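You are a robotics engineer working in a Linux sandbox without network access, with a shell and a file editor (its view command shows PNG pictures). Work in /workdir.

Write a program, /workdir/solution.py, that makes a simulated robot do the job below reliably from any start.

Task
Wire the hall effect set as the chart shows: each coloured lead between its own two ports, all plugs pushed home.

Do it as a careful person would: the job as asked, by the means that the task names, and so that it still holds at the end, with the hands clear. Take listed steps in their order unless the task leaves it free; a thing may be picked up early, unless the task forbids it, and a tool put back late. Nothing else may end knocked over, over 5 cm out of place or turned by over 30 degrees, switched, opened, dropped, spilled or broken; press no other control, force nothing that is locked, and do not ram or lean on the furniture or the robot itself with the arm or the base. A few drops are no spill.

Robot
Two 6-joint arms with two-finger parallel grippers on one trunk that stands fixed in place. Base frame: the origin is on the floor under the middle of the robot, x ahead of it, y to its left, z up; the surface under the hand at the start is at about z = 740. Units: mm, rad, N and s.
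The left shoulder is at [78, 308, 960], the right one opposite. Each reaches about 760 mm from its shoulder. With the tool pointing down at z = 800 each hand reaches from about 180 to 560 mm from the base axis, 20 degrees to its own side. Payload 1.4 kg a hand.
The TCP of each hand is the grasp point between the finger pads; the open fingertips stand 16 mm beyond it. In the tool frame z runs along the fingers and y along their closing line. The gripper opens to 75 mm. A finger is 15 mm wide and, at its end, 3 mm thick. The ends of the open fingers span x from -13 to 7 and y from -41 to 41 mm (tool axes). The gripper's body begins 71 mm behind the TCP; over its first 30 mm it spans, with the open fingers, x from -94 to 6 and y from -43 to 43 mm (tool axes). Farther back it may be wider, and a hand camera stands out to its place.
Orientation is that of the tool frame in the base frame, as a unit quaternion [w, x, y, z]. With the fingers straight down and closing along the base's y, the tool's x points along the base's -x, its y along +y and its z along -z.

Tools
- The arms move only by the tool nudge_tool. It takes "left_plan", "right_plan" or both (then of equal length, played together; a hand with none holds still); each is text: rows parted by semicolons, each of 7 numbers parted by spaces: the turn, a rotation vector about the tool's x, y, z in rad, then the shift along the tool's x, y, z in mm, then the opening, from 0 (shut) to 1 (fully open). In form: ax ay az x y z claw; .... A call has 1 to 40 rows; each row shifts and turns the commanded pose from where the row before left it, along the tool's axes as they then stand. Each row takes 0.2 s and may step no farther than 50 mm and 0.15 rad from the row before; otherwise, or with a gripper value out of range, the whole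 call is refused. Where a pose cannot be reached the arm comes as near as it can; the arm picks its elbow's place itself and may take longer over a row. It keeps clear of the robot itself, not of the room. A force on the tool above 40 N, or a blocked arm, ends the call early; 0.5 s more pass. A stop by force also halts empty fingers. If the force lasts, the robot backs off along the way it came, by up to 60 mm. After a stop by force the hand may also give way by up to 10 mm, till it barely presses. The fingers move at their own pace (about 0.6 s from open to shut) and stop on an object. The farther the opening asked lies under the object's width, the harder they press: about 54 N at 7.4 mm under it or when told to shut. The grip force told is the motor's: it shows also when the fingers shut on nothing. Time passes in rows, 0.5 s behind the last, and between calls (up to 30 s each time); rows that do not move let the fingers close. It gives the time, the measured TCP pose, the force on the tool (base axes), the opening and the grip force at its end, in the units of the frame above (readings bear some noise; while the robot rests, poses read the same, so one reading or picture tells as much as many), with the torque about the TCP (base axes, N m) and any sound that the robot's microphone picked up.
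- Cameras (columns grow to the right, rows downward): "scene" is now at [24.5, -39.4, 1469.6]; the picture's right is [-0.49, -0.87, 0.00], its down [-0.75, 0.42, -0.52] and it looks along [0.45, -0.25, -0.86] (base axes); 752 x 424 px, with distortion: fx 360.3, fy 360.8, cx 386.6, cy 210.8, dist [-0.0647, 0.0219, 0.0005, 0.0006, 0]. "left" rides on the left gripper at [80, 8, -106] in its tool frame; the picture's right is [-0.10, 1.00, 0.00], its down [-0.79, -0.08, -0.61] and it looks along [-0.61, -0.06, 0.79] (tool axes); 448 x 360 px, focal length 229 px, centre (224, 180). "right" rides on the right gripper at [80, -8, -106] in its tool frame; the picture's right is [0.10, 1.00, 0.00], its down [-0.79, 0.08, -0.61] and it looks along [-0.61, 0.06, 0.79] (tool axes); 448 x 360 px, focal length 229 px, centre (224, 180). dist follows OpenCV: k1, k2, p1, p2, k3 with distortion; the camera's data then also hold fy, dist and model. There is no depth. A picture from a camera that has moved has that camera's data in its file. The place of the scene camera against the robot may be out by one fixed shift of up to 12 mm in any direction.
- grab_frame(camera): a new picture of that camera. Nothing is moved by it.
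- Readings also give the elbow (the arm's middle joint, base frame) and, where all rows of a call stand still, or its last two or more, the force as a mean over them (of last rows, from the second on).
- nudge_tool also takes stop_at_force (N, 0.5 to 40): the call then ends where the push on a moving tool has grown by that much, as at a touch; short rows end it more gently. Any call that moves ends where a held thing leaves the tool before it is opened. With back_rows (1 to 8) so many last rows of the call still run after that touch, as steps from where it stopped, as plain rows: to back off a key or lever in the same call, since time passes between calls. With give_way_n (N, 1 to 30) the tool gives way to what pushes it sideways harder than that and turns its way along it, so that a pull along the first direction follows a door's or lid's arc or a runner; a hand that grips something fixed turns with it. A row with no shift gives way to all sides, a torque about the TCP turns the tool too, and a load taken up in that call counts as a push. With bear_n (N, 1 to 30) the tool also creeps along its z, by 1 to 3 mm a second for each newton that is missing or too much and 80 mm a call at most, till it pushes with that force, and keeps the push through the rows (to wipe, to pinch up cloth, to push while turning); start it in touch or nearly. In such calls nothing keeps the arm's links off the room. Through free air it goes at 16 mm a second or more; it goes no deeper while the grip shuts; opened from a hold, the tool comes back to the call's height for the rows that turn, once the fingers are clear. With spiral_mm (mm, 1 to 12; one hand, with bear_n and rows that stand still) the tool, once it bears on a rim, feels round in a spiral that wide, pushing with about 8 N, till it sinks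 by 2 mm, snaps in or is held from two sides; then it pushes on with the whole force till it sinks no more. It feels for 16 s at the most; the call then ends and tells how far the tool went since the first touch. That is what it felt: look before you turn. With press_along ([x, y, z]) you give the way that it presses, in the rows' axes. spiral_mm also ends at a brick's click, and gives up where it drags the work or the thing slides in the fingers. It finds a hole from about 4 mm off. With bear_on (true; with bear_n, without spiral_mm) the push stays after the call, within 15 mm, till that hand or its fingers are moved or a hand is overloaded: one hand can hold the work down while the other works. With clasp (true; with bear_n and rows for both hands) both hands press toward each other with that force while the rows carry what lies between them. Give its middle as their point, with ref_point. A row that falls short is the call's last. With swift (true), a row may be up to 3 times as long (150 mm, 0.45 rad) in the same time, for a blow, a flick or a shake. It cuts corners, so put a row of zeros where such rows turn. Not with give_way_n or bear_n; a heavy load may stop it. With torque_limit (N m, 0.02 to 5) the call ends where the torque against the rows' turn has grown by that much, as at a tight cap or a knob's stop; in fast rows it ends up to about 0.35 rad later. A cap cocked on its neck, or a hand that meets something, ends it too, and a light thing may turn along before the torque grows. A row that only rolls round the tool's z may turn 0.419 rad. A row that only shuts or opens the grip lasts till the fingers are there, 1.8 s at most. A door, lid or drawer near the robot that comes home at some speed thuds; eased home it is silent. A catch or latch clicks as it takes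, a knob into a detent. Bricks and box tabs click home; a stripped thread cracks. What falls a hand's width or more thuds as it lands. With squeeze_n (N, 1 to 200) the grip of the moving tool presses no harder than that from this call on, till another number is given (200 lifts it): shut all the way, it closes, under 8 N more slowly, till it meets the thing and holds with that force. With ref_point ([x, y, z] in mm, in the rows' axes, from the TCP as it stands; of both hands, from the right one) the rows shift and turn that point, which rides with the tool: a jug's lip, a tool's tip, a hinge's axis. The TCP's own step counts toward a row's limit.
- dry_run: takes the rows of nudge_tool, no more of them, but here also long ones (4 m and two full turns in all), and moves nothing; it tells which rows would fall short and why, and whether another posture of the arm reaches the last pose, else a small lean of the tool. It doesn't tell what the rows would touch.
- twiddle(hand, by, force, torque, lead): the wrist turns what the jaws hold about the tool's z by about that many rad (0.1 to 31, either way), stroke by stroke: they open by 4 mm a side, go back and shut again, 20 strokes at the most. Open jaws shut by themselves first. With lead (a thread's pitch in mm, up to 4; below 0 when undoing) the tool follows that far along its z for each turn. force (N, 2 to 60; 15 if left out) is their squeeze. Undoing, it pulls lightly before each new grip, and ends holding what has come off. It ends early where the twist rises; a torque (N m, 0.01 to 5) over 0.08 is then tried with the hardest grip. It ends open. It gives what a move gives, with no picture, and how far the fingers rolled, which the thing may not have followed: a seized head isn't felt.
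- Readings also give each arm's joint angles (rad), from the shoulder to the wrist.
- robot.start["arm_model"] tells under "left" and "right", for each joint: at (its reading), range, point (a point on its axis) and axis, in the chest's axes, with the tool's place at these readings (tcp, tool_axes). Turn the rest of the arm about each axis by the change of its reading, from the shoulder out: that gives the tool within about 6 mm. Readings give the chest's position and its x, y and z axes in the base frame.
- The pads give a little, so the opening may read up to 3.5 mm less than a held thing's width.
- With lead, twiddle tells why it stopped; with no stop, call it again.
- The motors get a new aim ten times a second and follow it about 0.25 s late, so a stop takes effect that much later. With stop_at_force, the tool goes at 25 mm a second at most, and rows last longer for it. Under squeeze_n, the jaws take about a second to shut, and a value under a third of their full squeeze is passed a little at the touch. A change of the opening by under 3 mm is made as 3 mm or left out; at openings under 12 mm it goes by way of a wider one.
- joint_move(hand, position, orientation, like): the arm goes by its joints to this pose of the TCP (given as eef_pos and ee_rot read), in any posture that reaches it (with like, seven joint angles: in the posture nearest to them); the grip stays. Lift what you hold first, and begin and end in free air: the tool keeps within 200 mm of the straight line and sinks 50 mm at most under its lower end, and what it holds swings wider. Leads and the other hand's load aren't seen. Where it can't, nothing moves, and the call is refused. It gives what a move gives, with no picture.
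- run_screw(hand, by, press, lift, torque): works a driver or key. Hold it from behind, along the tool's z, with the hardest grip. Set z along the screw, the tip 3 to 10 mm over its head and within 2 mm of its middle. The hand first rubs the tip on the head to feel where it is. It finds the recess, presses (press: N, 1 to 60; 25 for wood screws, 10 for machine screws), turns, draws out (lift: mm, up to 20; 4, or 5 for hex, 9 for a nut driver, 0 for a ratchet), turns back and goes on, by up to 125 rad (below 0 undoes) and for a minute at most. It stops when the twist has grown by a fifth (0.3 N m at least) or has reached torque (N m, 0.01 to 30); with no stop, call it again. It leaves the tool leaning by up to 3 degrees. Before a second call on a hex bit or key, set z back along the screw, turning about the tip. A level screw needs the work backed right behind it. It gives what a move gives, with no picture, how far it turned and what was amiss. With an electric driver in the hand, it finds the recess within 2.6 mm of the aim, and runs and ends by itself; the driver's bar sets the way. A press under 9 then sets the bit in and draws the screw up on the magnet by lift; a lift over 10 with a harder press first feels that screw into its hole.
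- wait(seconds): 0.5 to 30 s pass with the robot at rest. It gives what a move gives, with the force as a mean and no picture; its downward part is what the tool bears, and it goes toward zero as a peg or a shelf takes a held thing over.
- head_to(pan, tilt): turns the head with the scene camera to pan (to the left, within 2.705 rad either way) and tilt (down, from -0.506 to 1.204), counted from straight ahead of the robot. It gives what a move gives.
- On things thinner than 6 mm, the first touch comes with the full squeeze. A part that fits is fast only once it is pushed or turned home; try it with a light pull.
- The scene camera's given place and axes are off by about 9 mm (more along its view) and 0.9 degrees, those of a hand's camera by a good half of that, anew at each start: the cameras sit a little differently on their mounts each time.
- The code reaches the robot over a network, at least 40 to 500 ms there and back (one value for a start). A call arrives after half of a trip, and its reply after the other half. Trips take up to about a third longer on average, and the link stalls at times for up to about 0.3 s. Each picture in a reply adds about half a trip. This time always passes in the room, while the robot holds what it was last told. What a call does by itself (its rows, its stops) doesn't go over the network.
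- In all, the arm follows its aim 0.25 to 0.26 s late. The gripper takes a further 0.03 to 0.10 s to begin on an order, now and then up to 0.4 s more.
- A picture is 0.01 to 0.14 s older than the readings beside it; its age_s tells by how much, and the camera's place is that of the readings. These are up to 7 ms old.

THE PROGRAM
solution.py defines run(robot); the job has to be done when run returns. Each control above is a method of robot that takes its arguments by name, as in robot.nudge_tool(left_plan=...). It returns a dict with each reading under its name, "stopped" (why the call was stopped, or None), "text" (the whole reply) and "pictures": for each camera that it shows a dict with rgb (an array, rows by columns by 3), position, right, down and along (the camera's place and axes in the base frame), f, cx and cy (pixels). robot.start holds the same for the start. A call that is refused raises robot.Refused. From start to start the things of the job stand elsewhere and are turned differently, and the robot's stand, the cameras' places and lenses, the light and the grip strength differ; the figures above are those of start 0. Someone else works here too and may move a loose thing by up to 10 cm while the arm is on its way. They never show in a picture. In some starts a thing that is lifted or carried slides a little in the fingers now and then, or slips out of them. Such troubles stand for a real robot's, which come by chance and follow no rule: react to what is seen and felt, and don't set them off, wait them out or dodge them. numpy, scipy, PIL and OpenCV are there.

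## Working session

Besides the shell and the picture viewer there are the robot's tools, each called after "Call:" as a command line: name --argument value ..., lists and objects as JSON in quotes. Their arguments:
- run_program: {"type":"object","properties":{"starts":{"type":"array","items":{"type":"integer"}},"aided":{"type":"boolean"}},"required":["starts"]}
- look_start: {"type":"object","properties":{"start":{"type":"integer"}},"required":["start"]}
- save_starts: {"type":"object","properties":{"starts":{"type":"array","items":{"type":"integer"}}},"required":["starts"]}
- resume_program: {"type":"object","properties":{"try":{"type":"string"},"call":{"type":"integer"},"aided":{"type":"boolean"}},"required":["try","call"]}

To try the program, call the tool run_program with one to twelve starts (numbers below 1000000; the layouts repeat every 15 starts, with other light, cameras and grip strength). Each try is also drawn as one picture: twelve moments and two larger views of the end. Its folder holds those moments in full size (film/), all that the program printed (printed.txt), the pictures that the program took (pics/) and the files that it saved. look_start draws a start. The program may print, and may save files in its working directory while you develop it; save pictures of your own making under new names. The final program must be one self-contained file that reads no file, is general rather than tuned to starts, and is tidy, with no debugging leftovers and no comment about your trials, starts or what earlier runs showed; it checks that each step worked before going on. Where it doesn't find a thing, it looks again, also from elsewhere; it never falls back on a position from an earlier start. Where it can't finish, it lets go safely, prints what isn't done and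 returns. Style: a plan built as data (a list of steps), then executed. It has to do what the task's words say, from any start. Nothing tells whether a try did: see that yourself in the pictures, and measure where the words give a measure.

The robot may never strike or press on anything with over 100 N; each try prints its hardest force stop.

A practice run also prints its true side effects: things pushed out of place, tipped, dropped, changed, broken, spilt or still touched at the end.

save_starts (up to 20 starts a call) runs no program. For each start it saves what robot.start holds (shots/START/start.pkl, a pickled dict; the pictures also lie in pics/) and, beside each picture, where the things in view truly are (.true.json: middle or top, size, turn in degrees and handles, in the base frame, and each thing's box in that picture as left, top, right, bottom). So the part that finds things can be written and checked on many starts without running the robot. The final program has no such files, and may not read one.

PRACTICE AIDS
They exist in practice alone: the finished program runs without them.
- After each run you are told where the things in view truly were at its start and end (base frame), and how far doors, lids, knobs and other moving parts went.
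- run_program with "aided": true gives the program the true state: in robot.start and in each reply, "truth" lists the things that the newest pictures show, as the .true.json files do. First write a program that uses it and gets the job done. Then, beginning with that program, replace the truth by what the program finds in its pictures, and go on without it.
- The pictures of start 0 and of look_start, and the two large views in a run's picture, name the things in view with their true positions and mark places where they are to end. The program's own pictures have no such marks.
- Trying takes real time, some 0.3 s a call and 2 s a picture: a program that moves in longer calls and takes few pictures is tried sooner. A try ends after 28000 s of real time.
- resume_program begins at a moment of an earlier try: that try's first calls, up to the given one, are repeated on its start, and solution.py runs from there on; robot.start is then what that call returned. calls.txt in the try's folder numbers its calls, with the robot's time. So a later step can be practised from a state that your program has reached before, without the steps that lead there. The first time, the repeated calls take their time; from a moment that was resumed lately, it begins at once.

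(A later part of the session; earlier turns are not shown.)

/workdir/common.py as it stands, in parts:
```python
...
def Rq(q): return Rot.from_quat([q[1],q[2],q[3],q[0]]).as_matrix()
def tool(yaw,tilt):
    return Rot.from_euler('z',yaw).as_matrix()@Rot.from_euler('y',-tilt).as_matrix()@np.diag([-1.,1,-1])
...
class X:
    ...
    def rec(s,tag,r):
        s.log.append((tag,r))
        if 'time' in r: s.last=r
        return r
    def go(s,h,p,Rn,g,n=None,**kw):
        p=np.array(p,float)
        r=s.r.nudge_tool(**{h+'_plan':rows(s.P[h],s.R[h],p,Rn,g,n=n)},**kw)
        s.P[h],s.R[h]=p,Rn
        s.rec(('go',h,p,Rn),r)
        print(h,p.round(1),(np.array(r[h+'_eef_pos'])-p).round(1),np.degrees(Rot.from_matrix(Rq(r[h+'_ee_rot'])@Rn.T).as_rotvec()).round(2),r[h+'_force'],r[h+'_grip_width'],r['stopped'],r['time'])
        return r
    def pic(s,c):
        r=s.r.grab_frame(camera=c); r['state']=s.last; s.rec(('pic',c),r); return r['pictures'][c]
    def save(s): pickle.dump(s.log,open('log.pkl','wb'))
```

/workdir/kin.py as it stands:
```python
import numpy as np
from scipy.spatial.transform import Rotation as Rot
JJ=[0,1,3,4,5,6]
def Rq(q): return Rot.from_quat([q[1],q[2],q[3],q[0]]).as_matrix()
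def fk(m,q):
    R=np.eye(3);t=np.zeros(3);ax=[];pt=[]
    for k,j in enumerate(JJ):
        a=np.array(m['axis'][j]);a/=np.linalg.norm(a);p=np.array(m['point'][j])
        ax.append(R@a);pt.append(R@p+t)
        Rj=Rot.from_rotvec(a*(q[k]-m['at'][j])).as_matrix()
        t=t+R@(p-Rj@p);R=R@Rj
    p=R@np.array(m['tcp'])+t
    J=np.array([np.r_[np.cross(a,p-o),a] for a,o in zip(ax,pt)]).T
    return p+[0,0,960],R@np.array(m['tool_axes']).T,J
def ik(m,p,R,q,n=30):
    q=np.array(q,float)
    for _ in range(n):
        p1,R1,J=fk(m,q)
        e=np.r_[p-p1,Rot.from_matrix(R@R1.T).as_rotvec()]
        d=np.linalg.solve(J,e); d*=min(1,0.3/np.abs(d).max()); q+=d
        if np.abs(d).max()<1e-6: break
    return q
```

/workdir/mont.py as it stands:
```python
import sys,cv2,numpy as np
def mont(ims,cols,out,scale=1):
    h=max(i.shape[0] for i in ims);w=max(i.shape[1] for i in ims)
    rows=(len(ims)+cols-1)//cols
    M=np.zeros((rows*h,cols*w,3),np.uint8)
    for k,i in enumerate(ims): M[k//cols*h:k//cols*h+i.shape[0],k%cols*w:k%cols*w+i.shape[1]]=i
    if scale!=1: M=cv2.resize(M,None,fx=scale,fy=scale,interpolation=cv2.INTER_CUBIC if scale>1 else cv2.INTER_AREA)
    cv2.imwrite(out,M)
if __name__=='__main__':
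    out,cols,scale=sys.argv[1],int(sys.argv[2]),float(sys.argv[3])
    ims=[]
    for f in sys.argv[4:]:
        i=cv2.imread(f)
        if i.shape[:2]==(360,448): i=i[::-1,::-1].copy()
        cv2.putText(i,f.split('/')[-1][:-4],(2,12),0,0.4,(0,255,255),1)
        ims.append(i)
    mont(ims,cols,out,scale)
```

```bash
cd /workdir; cat > cam.py <<'EOF'
import numpy as np,cv2
def axes(p): return np.array([p['right'],p['down'],p['along']]).T
def Kmat(p): return np.array([[p['f'],0,p['cx']],[0,p.get('fy',p['f']),p['cy']],[0,0,1.]])
def ray(p,uv):
    uv=np.array(uv,float).reshape(-1,1,2)
    n=cv2.undistortPoints(uv,Kmat(p),np.array(p.get('dist',np.zeros(5)),float)).reshape(-1,2)
    return np.c_[n,np.ones(len(n))]@axes(p).T
def onz(p,uv,z):
    d=ray(p,uv);o=np.array(p['position']);return o+d*((z-o[2])/d[:,2:3])
def proj(p,X):
    c=(np.array(X,float).reshape(-1,3)-p['position'])@axes(p)
    return cv2.projectPoints(c,np.zeros(3),np.zeros(3),Kmat(p),np.array(p.get('dist',np.zeros(5)),float))[0].reshape(-1,2)
def ortho(p,z,x0,x1,y0,y1,s):
    xs=np.arange(x1,x0,-1/s);ys=np.arange(y1,y0,-1/s)
    X,Y=np.meshgrid(xs,ys,indexing='ij')
    uv=proj(p,np.c_[X.ravel(),Y.ravel(),np.full(X.size,z)]).astype(np.float32)
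    return cv2.remap(p['rgb'],uv[:,0].reshape(X.shape),uv[:,1].reshape(X.shape),cv2.INTER_CUBIC)
EOF
python3 - <<'EOF'
import pickle,numpy as np,cv2
from cam import *
from mont import mont
L=pickle.load(open('runs/003_start0/log.pkl','rb'))
ps=[r['pictures']['scene'] for t,r in L if t==('pic','scene')]
o=ortho(ps[0],740,200,800,-500,400,1.2)[:,:,::-1].copy()
for x in range(200,800,50): cv2.line(o,(0,int((800-x)*1.2)),(15,int((800-x)*1.2)),(0,0,255)); cv2.putText(o,str(x),(16,int((800-x)*1.2)+4),0,.4,(0,0,255))
for y in range(-500,400,50): cv2.line(o,(int((400-y)*1.2),700),(int((400-y)*1.2),720),(0,0,255)); cv2.putText(o,str(y),(int((400-y)*1.2)-10,698),0,.4,(0,0,255))
a=np.vstack([ps[0]['rgb'][:360],ps[1]['rgb'][:360]])[:,:,::-1]
cv2.imwrite('v/a.png',np.hstack([o,a]))
EOF
```

```text
(no output)
```

View /workdir/v/a.png

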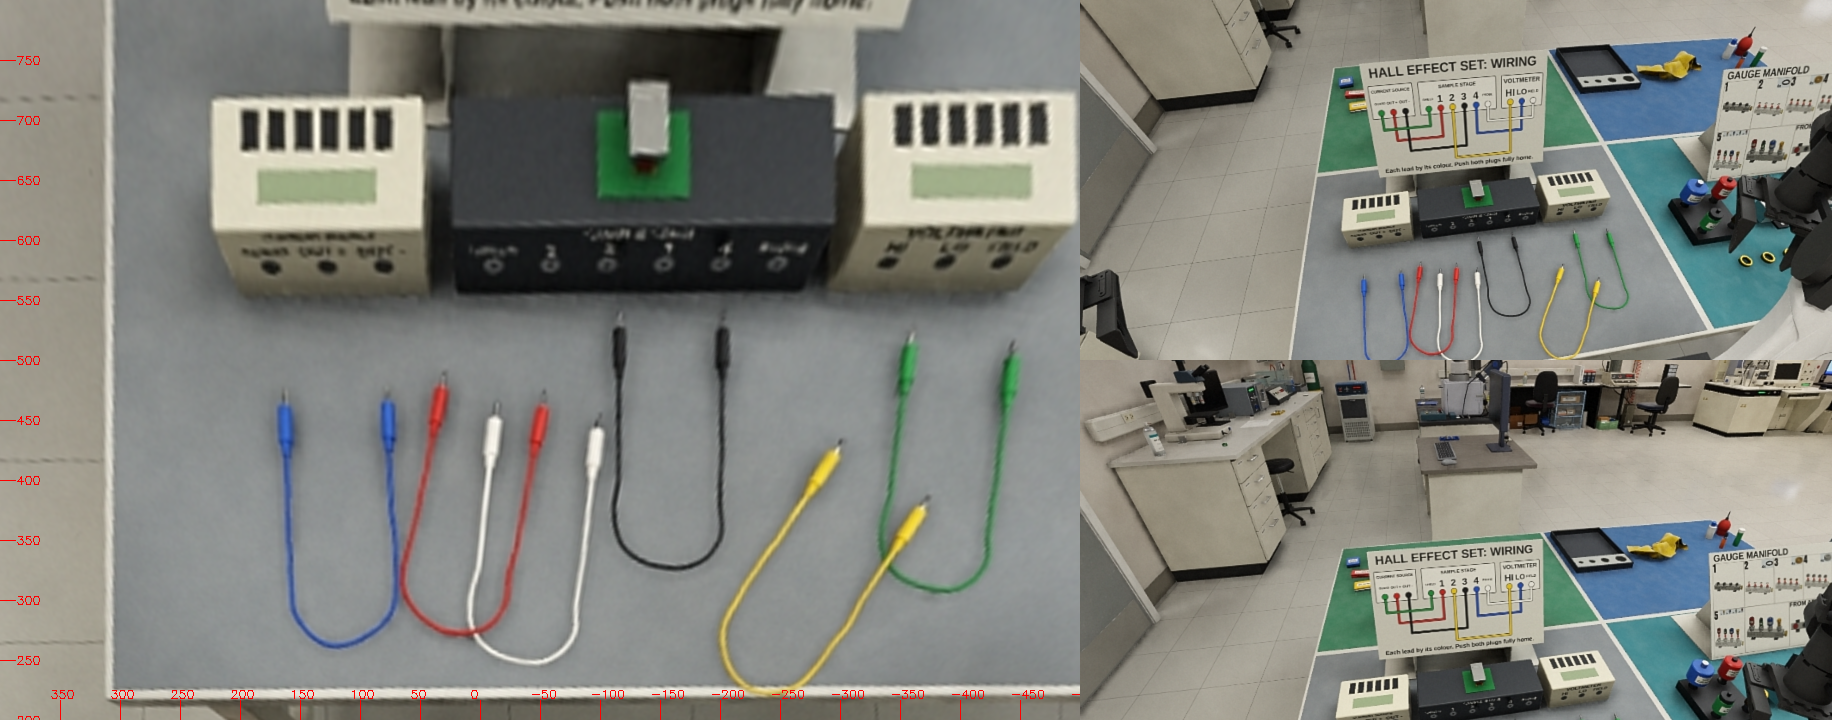

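```bash
cd /workdir; cat common.py > solution.py; cat >> solution.py <<'EOF'
def run(robot):
    x=X(robot)
    x.go('right',[450,-330,880],tool(0,.5),0)
    x.go('right',[510,-330,790],tool(0,.5),0); x.pic('right')
    for k in range(13):
        r=x.go('right',[540+6*k,-330,790],tool(0,.5),0)
        if k%3==0: x.pic('right')
        if r['right_force'][0]<-28 or r['stopped']: break
    x.go('right',[500,-330,800],tool(0,.5),0); x.pic('right')
    x.go('right',[380,-140,800],tool(0,.5),0)
    for k in range(12):
        r=x.go('right',[380,-140,770-5*k],tool(0,.5),0)
        if k%3==0: x.pic('right')
        if r['right_force'][2]>20 or r['stopped']: break
    x.go('right',[380,-140,820],tool(0,.5),0)
    x.go('right',[380,-140,700],tool(0,.5),0,stop_at_force=8); print(x.last['text'])
    r=x.rec('w',robot.wait(seconds=1)); print(r['right_eef_pos'],r['right_force'])
    x.P['right']=np.array(r['right_eef_pos']);x.R['right']=Rq(r['right_ee_rot'])
    x.go('right',[400,-200,850],tool(0,.5),0)
    x.go('right',[530,-330,790],tool(0,.5),0)
    x.go('right',[560,-330,790],tool(0,.5),0)
    Rm=x.R['right']
    r=x.rec('bear',robot.nudge_tool(right_plan=';'.join(['0 0 0 0 0 0 0']*10),bear_n=12,press_along=list(Rm.T@[1,0,0]))); print(r['text']); x.pic('right')
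    r=x.rec('w',robot.wait(seconds=1)); print(r['right_eef_pos'],r['right_ee_rot'],r['right_force'])
    x.save()
EOF
```

```text
(no output)
```

Call:
run_program --starts '[0]' --aided true

```text
start 0: the program ran to its end; ended at 44 s after 43 calls; force stops 0; side effects: none; picture: runs/004_start0/film.png
truly, at the start (base frame, mm): blue lead middle [335.0, 130.0, 743.0]; blue plug middle [448.0, 176.0, 745.0], turned -88.0 degrees; blue plug middle [450.0, 91.0, 745.0], turned -88.0 degrees; red lead middle [342.0, 29.0, 743.0]; red plug middle [463.0, 48.0, 745.0], turned -101.0 degrees; red plug middle [446.0, -35.0, 745.0], turned -101.0 degrees; white lead middle [318.0, -25.0, 743.0]; white plug middle [436.0, 4.0, 745.0], turned -97.0 degrees; white plug middle [426.0, -81.0, 745.0], turned -97.0 degrees; black lead middle [395.0, -143.0, 743.0]; black plug middle [510.0, -101.0, 745.0], turned -91.0 degrees; black plug middle [509.0, -186.0, 745.0], turned -91.0 degrees; yellow lead middle [289.0, -243.0, 743.0]; yellow plug middle [408.0, -271.0, 745.0], turned -124.0 degrees; yellow plug middle [361.0, -342.0, 746.0], turned -123.0 degrees; green lead middle [376.0, -367.0, 743.0]
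truly, at the end (base frame, mm): blue lead middle [335.0, 130.0, 743.0]; blue plug middle [448.0, 176.0, 745.0], turned -88.0 degrees; blue plug middle [450.0, 91.0, 745.0], turned -88.0 degrees; red lead middle [342.0, 29.0, 743.0]; red plug middle [463.0, 48.0, 745.0], turned -101.0 degrees; red plug middle [446.0, -35.0, 745.0], turned -101.0 degrees; white lead middle [318.0, -25.0, 743.0]; white plug middle [436.0, 4.0, 745.0], turned -97.0 degrees; white plug middle [426.0, -81.0, 745.0], turned -97.0 degrees; black lead middle [395.0, -143.0, 743.0]; black plug middle [510.0, -101.0, 745.0], turned -91.0 degrees; black plug middle [509.0, -186.0, 745.0], turned -91.0 degrees; yellow lead middle [289.0, -243.0, 743.0]; yellow plug middle [408.0, -271.0, 745.0], turned -124.0 degrees; yellow plug middle [361.0, -342.0, 746.0], turned -123.0 degrees; green lead middle [376.0, -367.0, 743.0]
ne 29.4
right [ 380. -140.  700.] [ 1.9  2.6 66.5] [0.5  0.16 0.84] [0.6, 0.4, 2.6] 0.0 stopped in row 3 (right hand): the force on the tool changed by as much as was asked; the commanded pose now lies on the row's line, as far along as the tool got 33.2
time: 33.2
left_eef_pos: [286.4, 415.8, 997.7]
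left_ee_rot: [-0.019, -0.007, 1.0, 0.002]
left_force: [-0.2, -0.4, -0.9]
left_moment: [-0.01, 0.01, 0.0]
left_grip_width: 74.9
left_gripper_force: 0.1
left_joint angles: [-0.398, 0.117, 0.0, 1.639, 1.421, 1.588, -0.382]
left_elbow: [106.7, 320.1, 1222.0]
right_eef_pos: [381.9, -137.4, 766.5]
right_ee_rot: [0.246, -0.006, 0.969, 0.006]
right_force: [0.6, 0.4, 2.6]
right_moment: [-0.02, 0.05, 0.03]
right_grip_width: 0.0
right_gripper_force: 41.1
right_joint angles: [0.518, 0.45, 0.0, 2.26, -0.016, 1.798, 0.454]
right_elbow: [176.8, -233.0, 1198.0]
right joints allow a turn about the tool's z of: [1.571, -2.618]
chest position: [-0.0, 0.2, 960.0]
chest axes: [[1.0, 0.0, 0.0001], [0.0, 1.0, 0.0], [-0.0001, 0.0, 1.0]]
head pan, tilt: [-0.51, 1.028]
stopped in row 3 (right hand): the force on the tool changed by as much as was asked; the commanded pose now lies on the row's line, as far along as the tool got
[381.5, -136.8, 766.5] [2.0, 1.1, 1.5]
right [ 400. -200.  850.] [-2.  -3.1 -9.7] [-0.96 -0.43 -2.26] [-0.2, 1.0, -3.9] 0.0 None 36.4
right [ 530. -330.  790.] [-3.4 -5.9  9. ] [-1.27 -1.62 -2.45] [-8.1, 1.2, 0.8] 0.0 None 38.5
right [ 560. -330.  790.] [-28.9  -5.5   9.1] [-0.91  3.94 -1.53] [-15.8, 1.6, 7.8] 0.0 None 39.4
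time: 42.1
left_eef_pos: [286.4, 415.8, 997.7]
left_ee_rot: [-0.019, -0.007, 1.0, 0.002]
left_force: [0.3, 0.1, -0.4]
left_mean force: [-0.14, 0.04, 0.0]
left_moment: [0.0, 0.02, 0.03]
left_grip_width: 74.9
left_gripper_force: 0.1
left_joint angles: [-0.398, 0.117, 0.0, 1.639, 1.421, 1.588, -0.382]
left_elbow: [106.7, 320.1, 1222.0]
right_eef_pos: [530.2, -334.6, 798.5]
right_ee_rot: [0.177, 0.011, 0.984, -0.009]
right_force: [-20.4, 1.7, 10.2]
right_mean force: [-18.69, 1.34, 8.82]
right_moment: [0.01, -0.51, -0.02]
right_grip_width: 0.0
right_gripper_force: 41.6
right_joint angles: [-0.07, 0.764, 0.0, 1.504, 0.517, 1.566, -0.049]
right_elbow: [262.1, -313.9, 1151.0]
right joints allow a turn about the tool's z of: [2.094, -1.92]
chest position: [-0.3, 0.3, 960.0]
chest axes: [[1.0, 0.0, 0.0004], [0.0, 1.0, -0.0001], [-0.0004, 0.0001, 1.0]]
head pan, tilt: [-0.51, 1.028]
[530.2, -334.6, 798.6] [0.177, 0.011, 0.984, -0.009] [-19.6, 1.2, 9.1]
```

```bash
cd /workdir; d=$(ls -d runs/* | tail -1); echo $d; grep -v -E '^(left|chest|head)' $d/printed.txt | cut -c1-200; python3 - $d <<'EOF'
import pickle,numpy as np,sys
from kin import *
np.set_printoptions(suppress=True,linewidth=200,precision=2)
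L=pickle.load(open(sys.argv[1]+'/log.pkl','rb'))
am=L[0][1]['arm_model']
for i,(t,r) in enumerate(L):
    if t[0]=='go':
        h=t[1];q=np.array(r[h+'_joint angles'])[JJ]
        q=ik(am[h],np.array(r[h+'_eef_pos']),Rq(r[h+'_ee_rot']),q); qc=ik(am[h],t[2],t[3],q)
        J=fk(am[h],q)[2]
        print(i,((qc-q)*1000).round(0),r[h+'_force'],r[h+'_moment'],J[0].round(0) if i<16 else J[2].round(0))
EOF
```

```text
runs/004_start0
right [ 450. -330.  880.] [-6.5  1.   7.4] [-0.47  1.35 -0.95] [-0.1, 1.2, 2.7] 0.0 None 2.0
right [ 510. -330.  790.] [-12.8  -1.5  -0.4] [-0.25  1.94 -0.42] [-7.6, 0.5, 1.9] 0.0 None 3.5
right [ 540. -330.  790.] [-9.  -3.5  6.6] [-0.39  0.52 -0.34] [-12.0, -0.8, 3.7] 0.0 None 4.7
right [ 546. -330.  790.] [-15.4  -3.4   6.5] [-0.25  2.3  -0.42] [-14.4, 0.0, 4.6] 0.0 None 5.9
right [ 552. -330.  790.] [-21.8  -3.3   6.4] [-0.14  3.69 -0.39] [-15.4, -0.5, 5.8] 0.0 None 6.8
right [ 558. -330.  790.] [-28.2  -3.3   6.4] [-0.03  5.11 -0.36] [-17.3, -0.7, 7.8] 0.0 None 7.7
right [ 564. -330.  790.] [-34.3  -3.2   6.4] [-0.03  6.5  -0.36] [-17.2, 0.1, 8.0] 0.0 None 8.9
right [ 570. -330.  790.] [-40.6  -3.1   6.4] [ 0.09  7.92 -0.33] [-20.1, 0.3, 9.0] 0.0 None 9.8
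right [ 576. -330.  790.] [-47.1  -3.3   6.5] [ 0.22  9.31 -0.42] [-21.0, -0.7, 9.3] 0.0 None 10.7
right [ 582. -330.  790.] [-53.4  -3.3   6.5] [ 0.34 10.82 -0.39] [-22.1, 0.3, 10.2] 0.0 None 11.9
right [ 588. -330.  790.] [-59.6  -3.3   6.6] [ 0.45 12.32 -0.36] [-22.2, -1.4, 12.3] 0.0 None 12.8
right [ 594. -330.  790.] [-65.9  -3.1   6.8] [ 0.56 13.72 -0.33] [-24.5, -0.1, 11.8] 0.0 None 13.7
right [ 600. -330.  790.] [-72.2  -3.1   7. ] [ 0.7  15.21 -0.41] [-24.2, -0.5, 12.6] 0.0 None 14.9
right [ 606. -330.  790.] [-78.4  -3.    7.1] [ 0.78 16.71 -0.27] [-26.1, -1.0, 12.5] 0.0 None 15.7
right [ 612. -330.  790.] [-84.6  -2.9   7.2] [ 0.81 18.09 -0.39] [-26.7, -0.9, 13.7] 0.0 None 16.8
right [ 500. -330.  800.] [ -9.9  -0.7 -13.4] [-0.11  3.94 -0.5 ] [7.9, -0.4, -1.5] 0.0 None 18.6
right [ 380. -140.  800.] [-2.2  1.2 -7.7] [-0.29  2.05  2.06] [6.6, 3.1, -3.6] 0.0 None 21.1
right [ 380. -140.  770.] [-1.   1.2  6.5] [0.08 0.99 1.08] [0.3, 0.3, 3.7] 0.0 None 22.1
right [ 380. -140.  765.] [2.1 3.2 8.5] [0.55 0.05 1.09] [0.4, -0.4, 3.6] 0.0 None 23.2
right [ 380. -140.  760.] [2.6 3.3 8.1] [0.55 0.16 1.09] [0.4, -0.5, 4.2] 0.0 None 24.1
right [ 380. -140.  755.] [ 3.3  3.5 10.5] [ 0.58 -0.06  0.98] [-0.7, -0.3, 8.6] 0.0 None 25.0
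right [ 380. -140.  750.] [ 3.2  3.7 15.1] [ 0.58 -0.06  0.98] [-1.9, -1.1, 11.9] 0.0 None 26.1
right [ 380. -140.  745.] [ 3.1  3.9 19.7] [ 0.58 -0.17  0.98] [-3.4, -2.2, 16.4] 0.0 None 27.0
right [ 380. -140.  740.] [ 3.   3.5 23.8] [ 0.58 -0.17  0.98] [-4.8, -2.4, 20.5] 0.0 None 27.9
right [ 380. -140.  820.] [ 2.1  2.9 -7.4] [ 0.69 -0.31  1.  ] [0.0, -0.5, -3.3] 0.0 None 29.4
right [ 380. -140.  700.] [ 1.9  2.6 66.5] [0.5  0.16 0.84] [0.6, 0.4, 2.6] 0.0 stopped in row 3 (right hand): the force on the tool changed by as much as was asked; the commanded pose now lies on the
time: 33.2
right_eef_pos: [381.9, -137.4, 766.5]
right_ee_rot: [0.246, -0.006, 0.969, 0.006]
right_force: [0.6, 0.4, 2.6]
right_moment: [-0.02, 0.05, 0.03]
right_grip_width: 0.0
right_gripper_force: 41.1
right_joint angles: [0.518, 0.45, 0.0, 2.26, -0.016, 1.798, 0.454]
right_elbow: [176.8, -233.0, 1198.0]
right joints allow a turn about the tool's z of: [1.571, -2.618]
stopped in row 3 (right hand): the force on the tool changed by as much as was asked; the commanded pose now lies on the row's line, as far along as the tool got
[381.5, -136.8, 766.5] [2.0, 1.1, 1.5]
right [ 400. -200.  850.] [-2.  -3.1 -9.7] [-0.96 -0.43 -2.26] [-0.2, 1.0, -3.9] 0.0 None 36.4
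right [ 530. -330.  790.] [-3.4 -5.9  9. ] [-1.27 -1.62 -2.45] [-8.1, 1.2, 0.8] 0.0 None 38.5
right [ 560. -330.  790.] [-28.9  -5.5   9.1] [-0.91  3.94 -1.53] [-15.8, 1.6, 7.8] 0.0 None 39.4
time: 42.1
right_eef_pos: [530.2, -334.6, 798.5]
right_ee_rot: [0.177, 0.011, 0.984, -0.009]
right_force: [-20.4, 1.7, 10.2]
right_mean force: [-18.69, 1.34, 8.82]
right_moment: [0.01, -0.51, -0.02]
right_grip_width: 0.0
right_gripper_force: 41.6
right_joint angles: [-0.07, 0.764, 0.0, 1.504, 0.517, 1.566, -0.049]
right_elbow: [262.1, -313.9, 1151.0]
right joints allow a turn about the tool's z of: [2.094, -1.92]
[530.2, -334.6, 798.6] [0.177, 0.011, 0.984, -0.009] [-19.6, 1.2, 9.1]
1 [ -8.  18.  16. -57. -20. -17.] [-0.1, 1.2, 2.7] [0.0, 0.14, -0.11] [  29.  -72. -329. -233.  -12.    1.]
2 [  3.  19. -24. -29.  -8.  -1.] [-7.6, 0.5, 1.9] [-0.02, 0.12, -0.01] [  32. -170. -387. -234.  -12.    0.]
4 [  6.  37. -32. -14.  -6.   4.] [-12.0, -0.8, 3.7] [0.06, -0.23, 0.0] [  34. -163. -368. -232.  -12.    0.]
6 [  7.  38. -25. -53.  -7.   3.] [-14.4, 0.0, 4.6] [0.07, -0.3, -0.01] [  33. -163. -365. -234.  -12.    0.]
7 [  8.  43. -28. -79.  -6.   4.] [-15.4, -0.5, 5.8] [0.0, -0.39, 0.05] [  33. -163. -363. -236.  -12.    0.]
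8 [   9.   47.  -30. -106.   -5.    5.] [-17.3, -0.7, 7.8] [0.06, -0.44, 0.03] [  33. -163. -360. -237.  -12.    0.]
10 [   9.   51.  -32. -132.   -6.    6.] [-17.2, 0.1, 8.0] [0.11, -0.47, 0.01] [  33. -163. -357. -238.  -12.    0.]
11 [   9.   54.  -34. -159.   -6.    7.] [-20.1, 0.3, 9.0] [0.1, -0.54, 0.07] [  33. -163. -354. -240.  -12.    0.]
12 [  11.   58.  -37. -183.   -5.    6.] [-21.0, -0.7, 9.3] [0.12, -0.54, 0.01] [  33. -163. -351. -241.  -12.    0.]
14 [  12.   60.  -37. -212.   -4.    7.] [-22.1, 0.3, 10.2] [0.11, -0.54, 0.05] [  33. -163. -347. -242.  -12.    0.]
15 [  13.   60.  -36. -240.   -4.    8.] [-22.2, -1.4, 12.3] [0.14, -0.66, 0.03] [  33. -163. -342. -242.  -12.    0.]
16 [  13.   63.  -39. -264.   -3.    9.] [-24.5, -0.1, 11.8] [0.14, -0.64, 0.04] [  -0. -449. -253.  -19.   -2.    0.]
18 [  14.   64.  -39. -291.   -3.    8.] [-24.2, -0.5, 12.6] [0.19, -0.68, 0.02] [  -0. -449. -248.  -13.   -2.    0.]
19 [  15.   64.  -39. -317.   -2.   11.] [-26.1, -1.0, 12.5] [0.18, -0.73, 0.06] [  -0. -449. -244.   -6.   -2.    1.]
20 [  15.   66.  -44. -339.   -4.    9.] [-26.7, -0.9, 13.7] [0.24, -0.71, -0.01] [  -0. -449. -240.   -1.   -1.    1.]
22 [ -0. -39.  23. -53. -10.  -5.] [7.9, -0.4, -1.5] [-0.05, 0.12, -0.05] [  -0. -411. -261.  -60.   -2.   -0.]
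24 [  4. -32.  18. -12.  29.  32.] [6.6, 3.1, -3.6] [-0.07, 0.05, 0.12] [   0. -336. -240.  -61.   15.   -0.]
25 [  2.  17.  17. -45.  18.  16.] [0.3, 0.3, 3.7] [-0.03, 0.13, 0.12] [   0. -337. -230.  -65.   16.    0.]
27 [  1.  22.  14. -29.  17.  15.] [0.4, -0.4, 3.6] [-0.02, 0.14, 0.09] [   0. -341. -231.  -69.   16.    0.]
28 [  2.  20.  17. -31.  18.  15.] [0.4, -0.5, 4.2] [-0.07, 0.15, 0.12] [   0. -341. -227.  -69.   16.    0.]
29 [  2.  27.  18. -36.  16.  14.] [-0.7, -0.3, 8.6] [-0.06, 0.23, 0.1] [   0. -342. -226.  -69.   16.    0.]
31 [  1.  43.  20. -54.  15.  13.] [-1.9, -1.1, 11.9] [-0.09, 0.3, 0.11] [   0. -342. -225.  -69.   17.    0.]
32 [ -0.  60.  20. -69.  14.  13.] [-3.4, -2.2, 16.4] [-0.12, 0.38, 0.08] [   0. -342. -225.  -70.   17.    0.]
33 [  1.  76.  19. -84.  14.  13.] [-4.8, -2.4, 20.5] [-0.17, 0.47, 0.06] [   0. -342. -224.  -70.   17.    0.]
35 [  1. -22. -11.  47.  15.  14.] [0.0, -0.5, -3.3] [0.08, -0.08, 0.1] [   0. -341. -261.  -70.   17.    1.]
36 [   2.  236.   17. -248.   15.   12.] [0.6, 0.4, 2.6] [-0.02, 0.05, 0.03] [   0. -340. -225.  -68.   17.    0.]
38 [ -7. -15. -29.  40. -38. -34.] [-0.2, 1.0, -3.9] [0.04, -0.14, -0.12] [   0. -331. -278.  -72.   16.   -1.]
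39 [  2.  45. -48.  34. -37. -26.] [-8.1, 1.2, 0.8] [-0.03, -0.16, -0.14] [  -0. -448. -291.  -83.    2.   -1.]
40 [  7.  69. -63. -73. -27.  -9.] [-15.8, 1.6, 7.8] [0.05, -0.39, -0.03] [  -0. -452. -280.  -61.    1.   -1.]
```

```bash
cd /workdir
python3 - <<'EOF'
import pickle,numpy as np,cv2
from mont import mont
L=pickle.load(open('runs/003_start0/log.pkl','rb'))
ps=[r['pictures'][t[1]]['rgb'][::-1,::-1,::-1] for t,r in L if t[0]=='pic' and t[1]!='scene']
mont([ps[2][120:360,120:448],ps[3][120:360,100:428],ps[6][90:330,100:428],ps[9][90:330,0:328]],2,'v/a.png',2.8)
EOF
```

```text
(no output)
```

View /workdir/v/a.png

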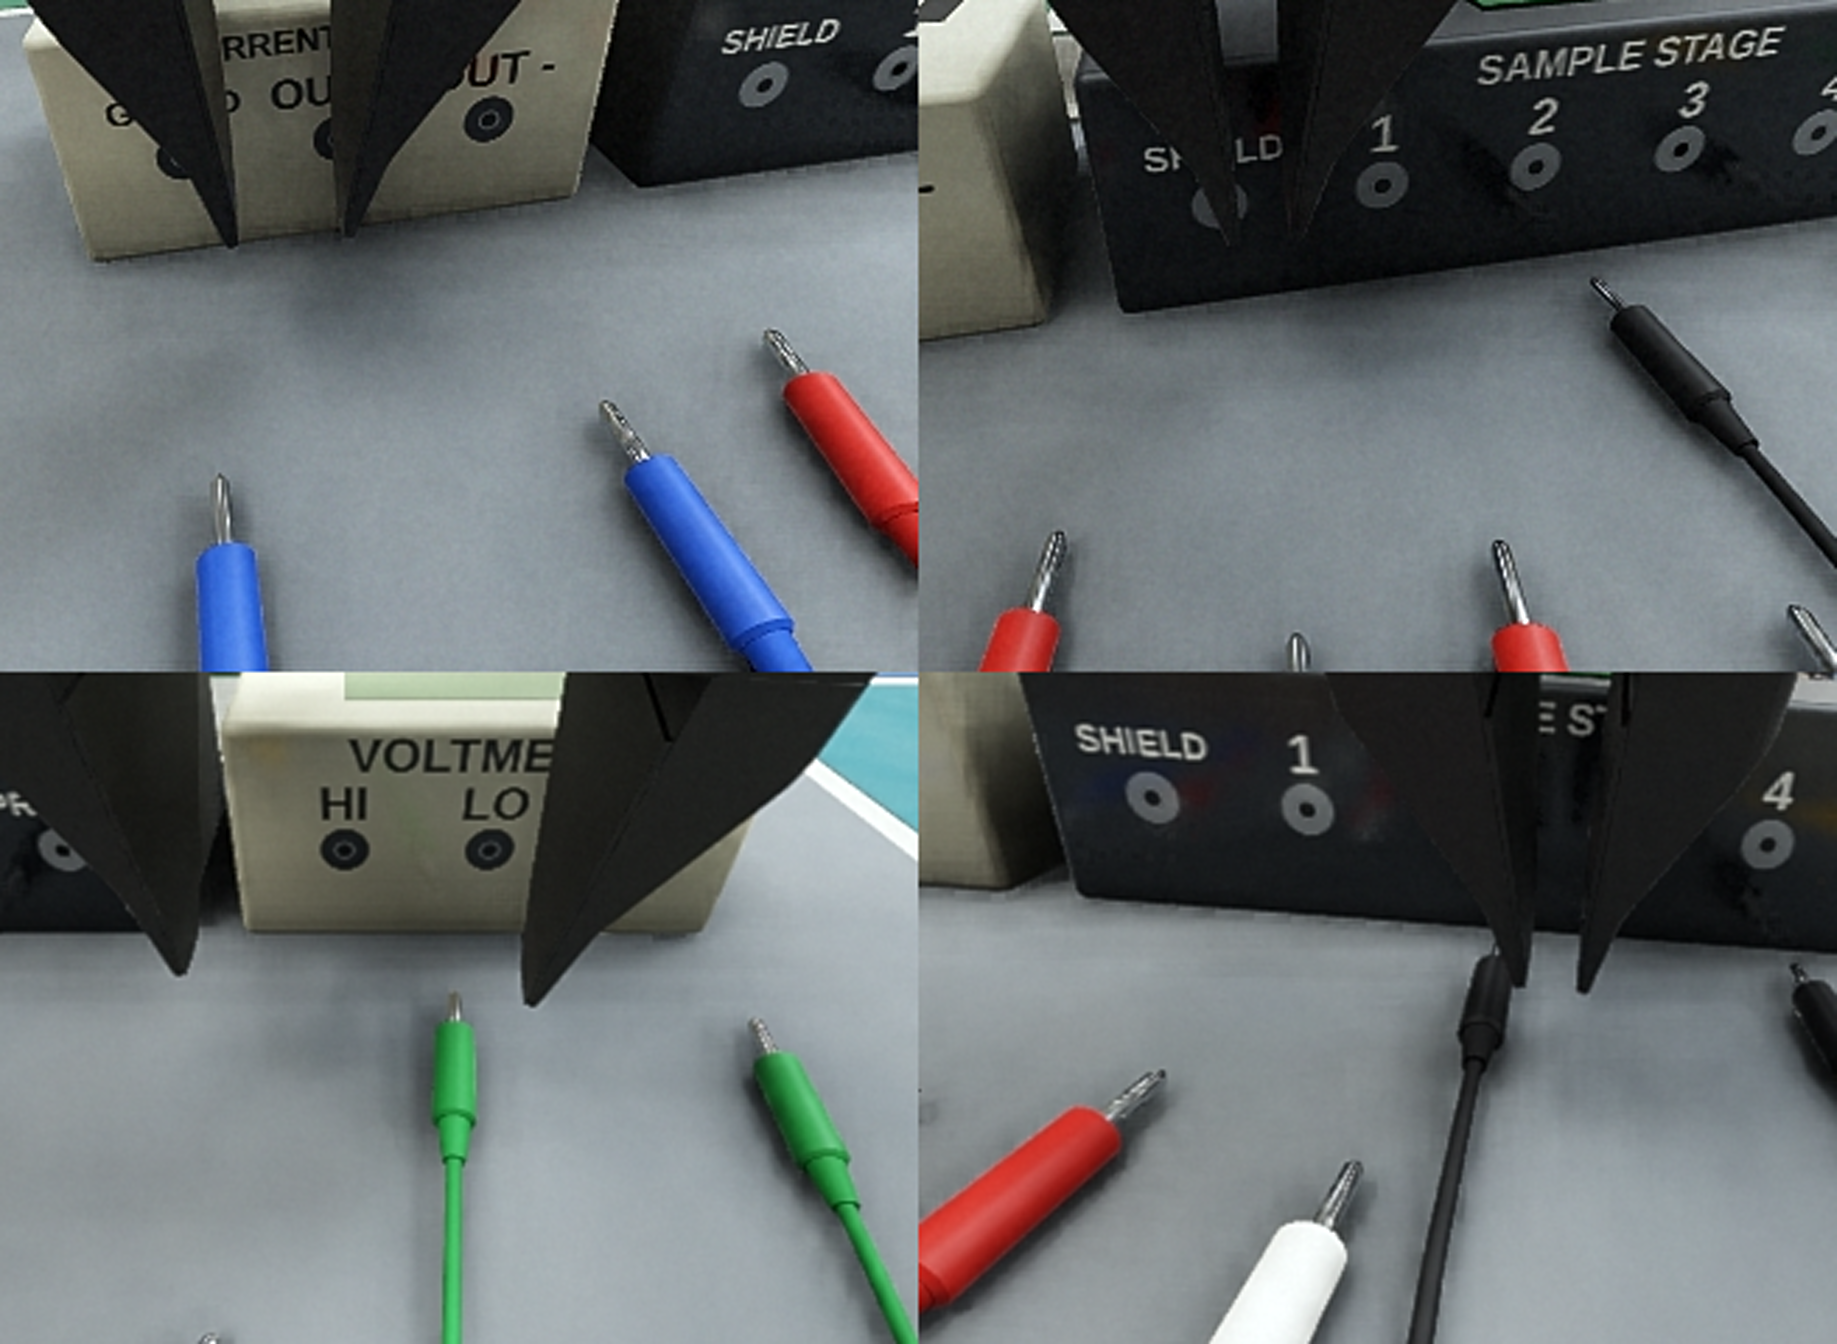

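```bash
cd /workdir; mkdir -p src; cat > src/a_arm.py <<'EOF'
import itertools
import math

import cv2
import numpy as np
from scipy import ndimage
from scipy.optimize import least_squares

# ---------------------------------------------------------------- geometry


def turn(vector):
    """Rotation matrix of a rotation vector."""
    return cv2.Rodrigues(np.asarray(vector, float))[0]


def turn_vector(matrix):
    """Rotation vector of a rotation matrix (turns below half a circle)."""
    skew = np.array([matrix[2, 1] - matrix[1, 2], matrix[0, 2] - matrix[2, 0], matrix[1, 0] - matrix[0, 1]]) / 2
    size = np.linalg.norm(skew)
    return skew * (math.atan2(size, (np.trace(matrix) - 1) / 2) / size if size > 1e-12 else 1.0)


def pose(position, rotation=None):
    result = np.eye(4)
    result[:3, 3] = position
    if rotation is not None:
        result[:3, :3] = rotation
    return result


def inverse(frame):
    return pose(-frame[:3, :3].T @ frame[:3, 3], frame[:3, :3].T)


def apply(frame, points):
    return np.asarray(points, float) @ frame[:3, :3].T + frame[:3, 3]


def shifted(frame, shift):
    return pose(frame[:3, 3] + shift, frame[:3, :3])


def small_pose(six):
    return pose(six[:3], turn(six[3:]))


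def difference(to, start):
    """Shift and turn, in base axes, that lead from one pose to another."""
    return np.r_[to[:3, 3] - start[:3, 3], turn_vector(to[:3, :3] @ start[:3, :3].T)]


def between(start, to, share):
    step = difference(to, start) * share
    return pose(start[:3, 3] + step[:3], turn(step[3:]) @ start[:3, :3])


def unit(vector):
    return np.asarray(vector, float) / np.linalg.norm(vector)


def heading(yaw):
    return np.array([math.cos(yaw), math.sin(yaw), 0.0])


def wrap(angle):
    return (angle + math.pi) % (2 * math.pi) - math.pi


def hand_rotation(yaw, tilt):
    """Fingers down, leaning by tilt toward the heading yaw, and closing across it."""
    return turn([0, 0, yaw]) @ turn([0, -tilt, 0]) @ np.diag([-1.0, 1.0, -1.0])


def from_quaternion(quaternion):
    w, *vector = unit(quaternion)
    size = np.linalg.norm(vector)
    return turn(np.array(vector) / max(size, 1e-12) * 2 * math.atan2(size, w))


def to_quaternion(matrix):
    vector = cv2.Rodrigues(matrix)[0].ravel()
    angle = np.linalg.norm(vector)
    return [math.cos(angle / 2), *(float(v) for v in vector / max(angle, 1e-12) * math.sin(angle / 2))]


# ---------------------------------------------------------------- the arms

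JOINTS = [0, 1, 3, 4, 5, 6]                                    # places of the real joints in the readings
STIFFNESS = np.array([80e3, 80e3, 80e3, 10e3, 10e3, 10e3])     # N mm / rad
FRICTION_LAG = np.array([0.007, 0.026, 0.019, 0.026, 0.018, 0.016])   # rad, first guess of what a joint trails by
JOINT_TOLERANCE = np.array([0.0006, 0.0006, 0.0008, 0.0012, 0.0016, 0.005])
STRAIGHT_ELBOW = 0.62                                          # rad, the elbow is kept more bent than this
FULL_OPENING = 75.0


class Trouble(Exception):
    """A step did not work out; the message says what was seen or felt."""


class Chain:
    """Kinematics of one arm in the base frame."""

    def __init__(self, model, chest):
        self.axes = np.array([unit(model["axis"][j]) for j in JOINTS])
        self.points = np.array([model["point"][j] for j in JOINTS]) + chest
        self.zero = np.array([model["at"][j] for j in JOINTS])
        u, _, vt = np.linalg.svd(np.array(model["tool_axes"]).T)
        self.tool = pose(np.array(model["tcp"]) + chest, u @ vt)
        self.low, self.high = np.array([model["range"][j] for j in JOINTS]).T
        self.low[2] = STRAIGHT_ELBOW

    def frames(self, q):
        """Tool pose, joint axes and points on them."""
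        rotation, shift = np.eye(3), np.zeros(3)
        axes, points = np.empty((6, 3)), np.empty((6, 3))
        for j in range(6):
            axes[j], points[j] = rotation @ self.axes[j], rotation @ self.points[j] + shift
            rotation = rotation @ turn(self.axes[j] * (q[j] - self.zero[j]))
            shift = points[j] - rotation @ self.points[j]
        return pose(shift, rotation) @ self.tool, axes, points

    def forward(self, q):
        return self.frames(q)[0]

    def jacobian(self, q):
        tool, axes, points = self.frames(q)
        return tool, np.vstack([np.cross(axes, tool[:3, 3] - points).T, axes.T])

    def solve(self, target, q, margin=0.08):
        """Joint angles for a pose, in the posture of q; None where they would come near a limit."""
        q = np.array(q, float)
        for _ in range(40):
            tool, jacobian = self.jacobian(q)
            step = np.linalg.lstsq(jacobian, difference(target, tool), rcond=None)[0]
            size = np.abs(step).max()
            q += step * min(1.0, 0.35 / max(size, 1e-9))
            q[2] = max(q[2], 0.4)
            if size < 1e-5:
                return q if np.all((q > self.low + margin) & (q < self.high - margin)) else None
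        return None


class Arm:
    """One arm, driven in the frame of its own readings, with its friction made up for joint by joint."""

    def __init__(self, robot, side):
        self.robot, self.side = robot, side
        self.chain = Chain(robot.start["arm_model"][side], np.round(robot.start["chest position"]))
        self.lag = {1: FRICTION_LAG.copy(), -1: -FRICTION_LAG}
        self.opening = robot.start[side + "_grip_width"]
        self.read(robot.start)
        self.command = self.q.copy()

    def read(self, reply):
        self.reply = reply
        q = np.array(reply[self.side + "_joint angles"])[JOINTS]
        tool, jacobian = self.chain.jacobian(q)
        read = pose(reply[self.side + "_eef_pos"], from_quaternion(reply[self.side + "_ee_rot"]))
        weights = np.array([10, 10, 10, 1000, 1000, 1000.0])
        rows = np.vstack([jacobian * weights[:, None], np.eye(6) * 1200])
        self.q = q + np.linalg.lstsq(rows, np.r_[difference(read, tool) * weights, np.zeros(6)], rcond=None)[0]
        self.width = reply[self.side + "_grip_width"]
        self.force = np.array(reply[self.side + "_force"])

    def rows(self, commands):
        """Rows of nudge_tool that lead the commanded pose through these joint angles."""
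        rows, last = [], self.chain.forward(self.command)
        for command in commands:
            start, goal = last, self.chain.forward(command)
            step = difference(goal, start)
            count = max(1, math.ceil(max(np.linalg.norm(step[:3]) / 48, np.linalg.norm(step[3:]) / 0.145)))
            for k in range(1, count + 1):
                following = between(start, goal, k / count)
                local = inverse(last) @ following
                numbers = [*turn_vector(local[:3, :3]), *local[:3, 3], self.opening / FULL_OPENING]
                rows.append(" ".join(f"{n:.6f}" for n in numbers))
                last = following
        return rows

    def play(self, commands, **options):
        """Runs the commands; where the robot cuts them short, takes up its command anew and raises Trouble."""
        commands = [np.clip(c, self.chain.low - 0.1, self.chain.high - 0.01) for c in commands]
        rows = self.rows(commands)
        for first in range(0, len(rows), 40):
            reply = self.robot.nudge_tool(**{self.side + "_plan": ";".join(rows[first:first + 40])}, **options)
            self.read(reply)
            short = [line for line in reply["text"].splitlines() if "out of reach" in line]
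            if reply["stopped"] or short:
                self.hold_here()
                raise Trouble(f"{self.side} arm: {reply['stopped'] or short[0]}")
        self.command = commands[-1]

    def hold_here(self):
        """Makes the pose where the arm is its commanded pose."""
        tool = self.chain.forward(self.q)
        command = self.q.copy()
        try:
            self.read(self.robot.joint_move(hand=self.side, position=[float(v) for v in tool[:3, 3]],
                                            orientation=to_quaternion(tool[:3, :3]),
                                            like=self.reply[self.side + "_joint angles"]))
        except self.robot.Refused as refusal:
            print(f"{self.side} arm: {refusal}")
        self.command = command

    def lead(self, path):
        """Commands that make the joints follow a path: each runs ahead of it by the joint's lag."""
        commands, command, expected = [], self.command.copy(), self.q.copy()
        for q in path:
            for j in np.flatnonzero(np.abs(q - expected) > JOINT_TOLERANCE):
                command[j] = q[j] + self.lag[1 if q[j] > expected[j] else -1][j]
                expected[j] = q[j]
            commands.append(command.copy())
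        return commands

    def follow(self, path, rest=1, **options):
        commands = self.lead(path)
        self.play(commands + commands[-1:] * rest, **options)

    def settle(self, goal, precision=0.5, rounds=4):
        """Creeps to the joint angles goal in free air and learns the joints' lags on the way."""
        for _ in range(rounds):
            error = difference(self.chain.forward(goal), self.chain.forward(self.q))
            if np.linalg.norm(error[:3]) < precision and np.linalg.norm(error[3:]) < 0.01 * max(precision, 1):
                return
            before, wanted = self.q.copy(), goal - self.q
            command = self.command.copy()
            for j in np.flatnonzero(np.abs(wanted) > JOINT_TOLERANCE):
                command[j] = goal[j] + self.lag[1 if wanted[j] > 0 else -1][j]
            self.play([(command + self.command) / 2, command, command])
            for j in np.flatnonzero(np.abs(wanted) > JOINT_TOLERANCE):
                way = 1 if wanted[j] > 0 else -1
                lag = way * (command[j] - self.q[j])
                if way * (self.q[j] - before[j]) < 0.0004:
                    lag += 0.06 * FRICTION_LAG[j]
                self.lag[way][j] = way * np.clip(lag, 0.1 * FRICTION_LAG[j], 2.5 * FRICTION_LAG[j])

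    def grip(self, opening, rest=1, **options):
        self.opening = opening
        self.play([self.command] * (1 + rest), **options)
EOF
cat > /tmp/t.py <<'EOF'
exec(open('src/a_arm.py').read())
import pickle
s=pickle.load(open('shots/0/start.pkl','rb'))
np.set_printoptions(suppress=True,linewidth=200,precision=2)
ch=Chain(s['arm_model']['left'],np.array([0,0,960.]))
for tilt in (0.2,0.3,0.4,0.5,0.6):
    print('tilt',tilt)
    for x in (530,560):
        out=[]
        for y in range(100,-160,-30):
            q=ch.solve(pose([x,y,785],hand_rotation(0,tilt)),ch.zero,0.0)
            out.append(f"{y}:{q[2]:.2f}" if q is not None else f"{y}: -  ")
        print('  ',x,' '.join(out))
for x in (300,380,460):
    for y in (300,100,0,-100):
        print(x,y,''.join('#' if ch.solve(pose([x,y,760],hand_rotation(math.radians(a),0.4)),np.r_[ch.zero[:5],0]) is not None else '.' for a in range(-170,180,10)))
EOF
python3 /tmp/t.py
```

```text
tilt 0.2
   530 100:0.86 70:0.68 40: -   10: -   -20: -   -50: -   -80: -   -110: -   -140: -  
   560 100: -   70: -   40: -   10: -   -20: -   -50: -   -80: -   -110: -   -140: -  
tilt 0.3
   530 100:1.10 70:0.97 40:0.80 10: -   -20: -   -50: -   -80: -   -110: -   -140: -  
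   560 100:0.80 70: -   40: -   10: -   -20: -   -50: -   -80: -   -110: -   -140: -  
tilt 0.4
   530 100:1.29 70:1.18 40:1.04 10:0.86 -20: -   -50: -   -80: -   -110: -   -140: -  
   560 100:1.06 70:0.92 40:0.73 10: -   -20: -   -50: -   -80: -   -110: -   -140: -  
tilt 0.5
   530 100:1.45 70:1.35 40:1.23 10:1.08 -20:0.89 -50: -   -80: -   -110: -   -140: -  
   560 100:1.26 70:1.14 40:1.00 10:0.81 -20: -   -50: -   -80: -   -110: -   -140: -  
tilt 0.6
   530 100:1.59 70:1.50 40:1.39 10:1.26 -20:1.10 -50:0.89 -80: -   -110: -   -140: -  
   560 100:1.42 70:1.32 40:1.20 10:1.05 -20:0.84 -50: -   -80: -   -110: -   -140: -  
300 300 .......#####################.......
300 100 ...#####################...........
300 0 ..#####################............
300 -100 ..####################.............
380 300 .......#####################.......
380 100 ...######################..........
380 0 ..######################...........
380 -100 ...###################.............
460 300 .......#####################.......
460 100 ....######################.........
460 0 ...######################..........
460 -100 ..........######...................
```

```bash
cd /workdir; mkdir -p dev; cat > dev/util.py <<'EOF'

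import pickle, time
np.set_printoptions(suppress=True, linewidth=200, precision=2)
def mv(a, T, speed=30, precise=0.5):
    S = a.chain.forward(a.q); d = difference(T, S)
    n = max(2, math.ceil(max(np.linalg.norm(d[:3]) / speed, np.linalg.norm(d[3:]) / 0.1) * 1.3))
    q = a.q; path = []
    for k in range(1, n + 1):
        s = k / n; s = 1 - (1 - s) ** 1.6
        q = a.chain.solve(between(S, T, s), q)
        if q is None: raise Trouble('unreachable')
        path.append(q)
    a.follow(path)
    e0 = difference(a.chain.forward(a.q), T); t0 = a.reply['time']
    if precise: a.settle(q, precise)
    e = difference(a.chain.forward(a.q), T)
    print(a.side[0], T[:3, 3], 'e0', e0[:3], 'e', e[:3], np.degrees(e[3:]), 'dt %.1f t %.1f' % (a.reply['time'] - t0, a.reply['time']))
LOG = []
def shot(robot, cam, a=None, tag=''):
    r = robot.grab_frame(camera=cam); p = r['pictures'][cam]
    LOG.append(dict(cam=cam, pic=p, q=None if a is None else a.q.copy(), c=None if a is None else a.command.copy(), width=None if a is None else a.width, tag=tag, truth=r.get('truth')))
    return p
def save(robot):
    pickle.dump((robot.start, LOG), open('log.pkl', 'wb'))
EOF
cat > dev/cal.py <<'EOF'
def run(robot):
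    A = {s: Arm(robot, s) for s in ('left', 'right')}
    for s, sg in (('left', 1), ('right', -1)):
        mv(A[s], pose([230, 480 * sg, 980], hand_rotation(0.6 * sg, 0)), precise=0)
    robot.head_to(pan=0, tilt=0.9); shot(robot, 'scene')
    rng = np.random.default_rng(0)
    for s, sg in (('left', 1), ('right', -1)):
        a = A[s]
        for k, (x, y, z, yaw, t) in enumerate([(380,250,900,-.2,.3),(420,150,860,0,.4),(470,200,820,-.4,.45),(490,130,795,0,.45),(490,40,795,0,.45),(480,-20,795,0,.5),
                   (430,0,790,.3,.45),(400,60,850,-.6,.2),(380,120,800,0,.45),(430,280,800,-.3,.45),(480,330,800,0,.45),(440,180,790,.4,.45),(450,100,900,0,0.1),(360,0,880,0,.45)]):
            a.opening = [75, 11, 0, 25][k % 4] if k < 8 else 11
            mv(a, pose([x, y * sg - (60 if sg < 0 else 0), z], hand_rotation(yaw * sg, t)))
            shot(robot, s, a)
        print(a.lag[1] * 1e3, a.lag[-1] * 1e3)
        mv(a, pose([230, 480 * sg, 980], hand_rotation(0.6 * sg, 0)), precise=0)
    save(robot)
EOF
cat src/a_arm.py dev/util.py dev/cal.py > solution.py
```

```text
(no output)
```

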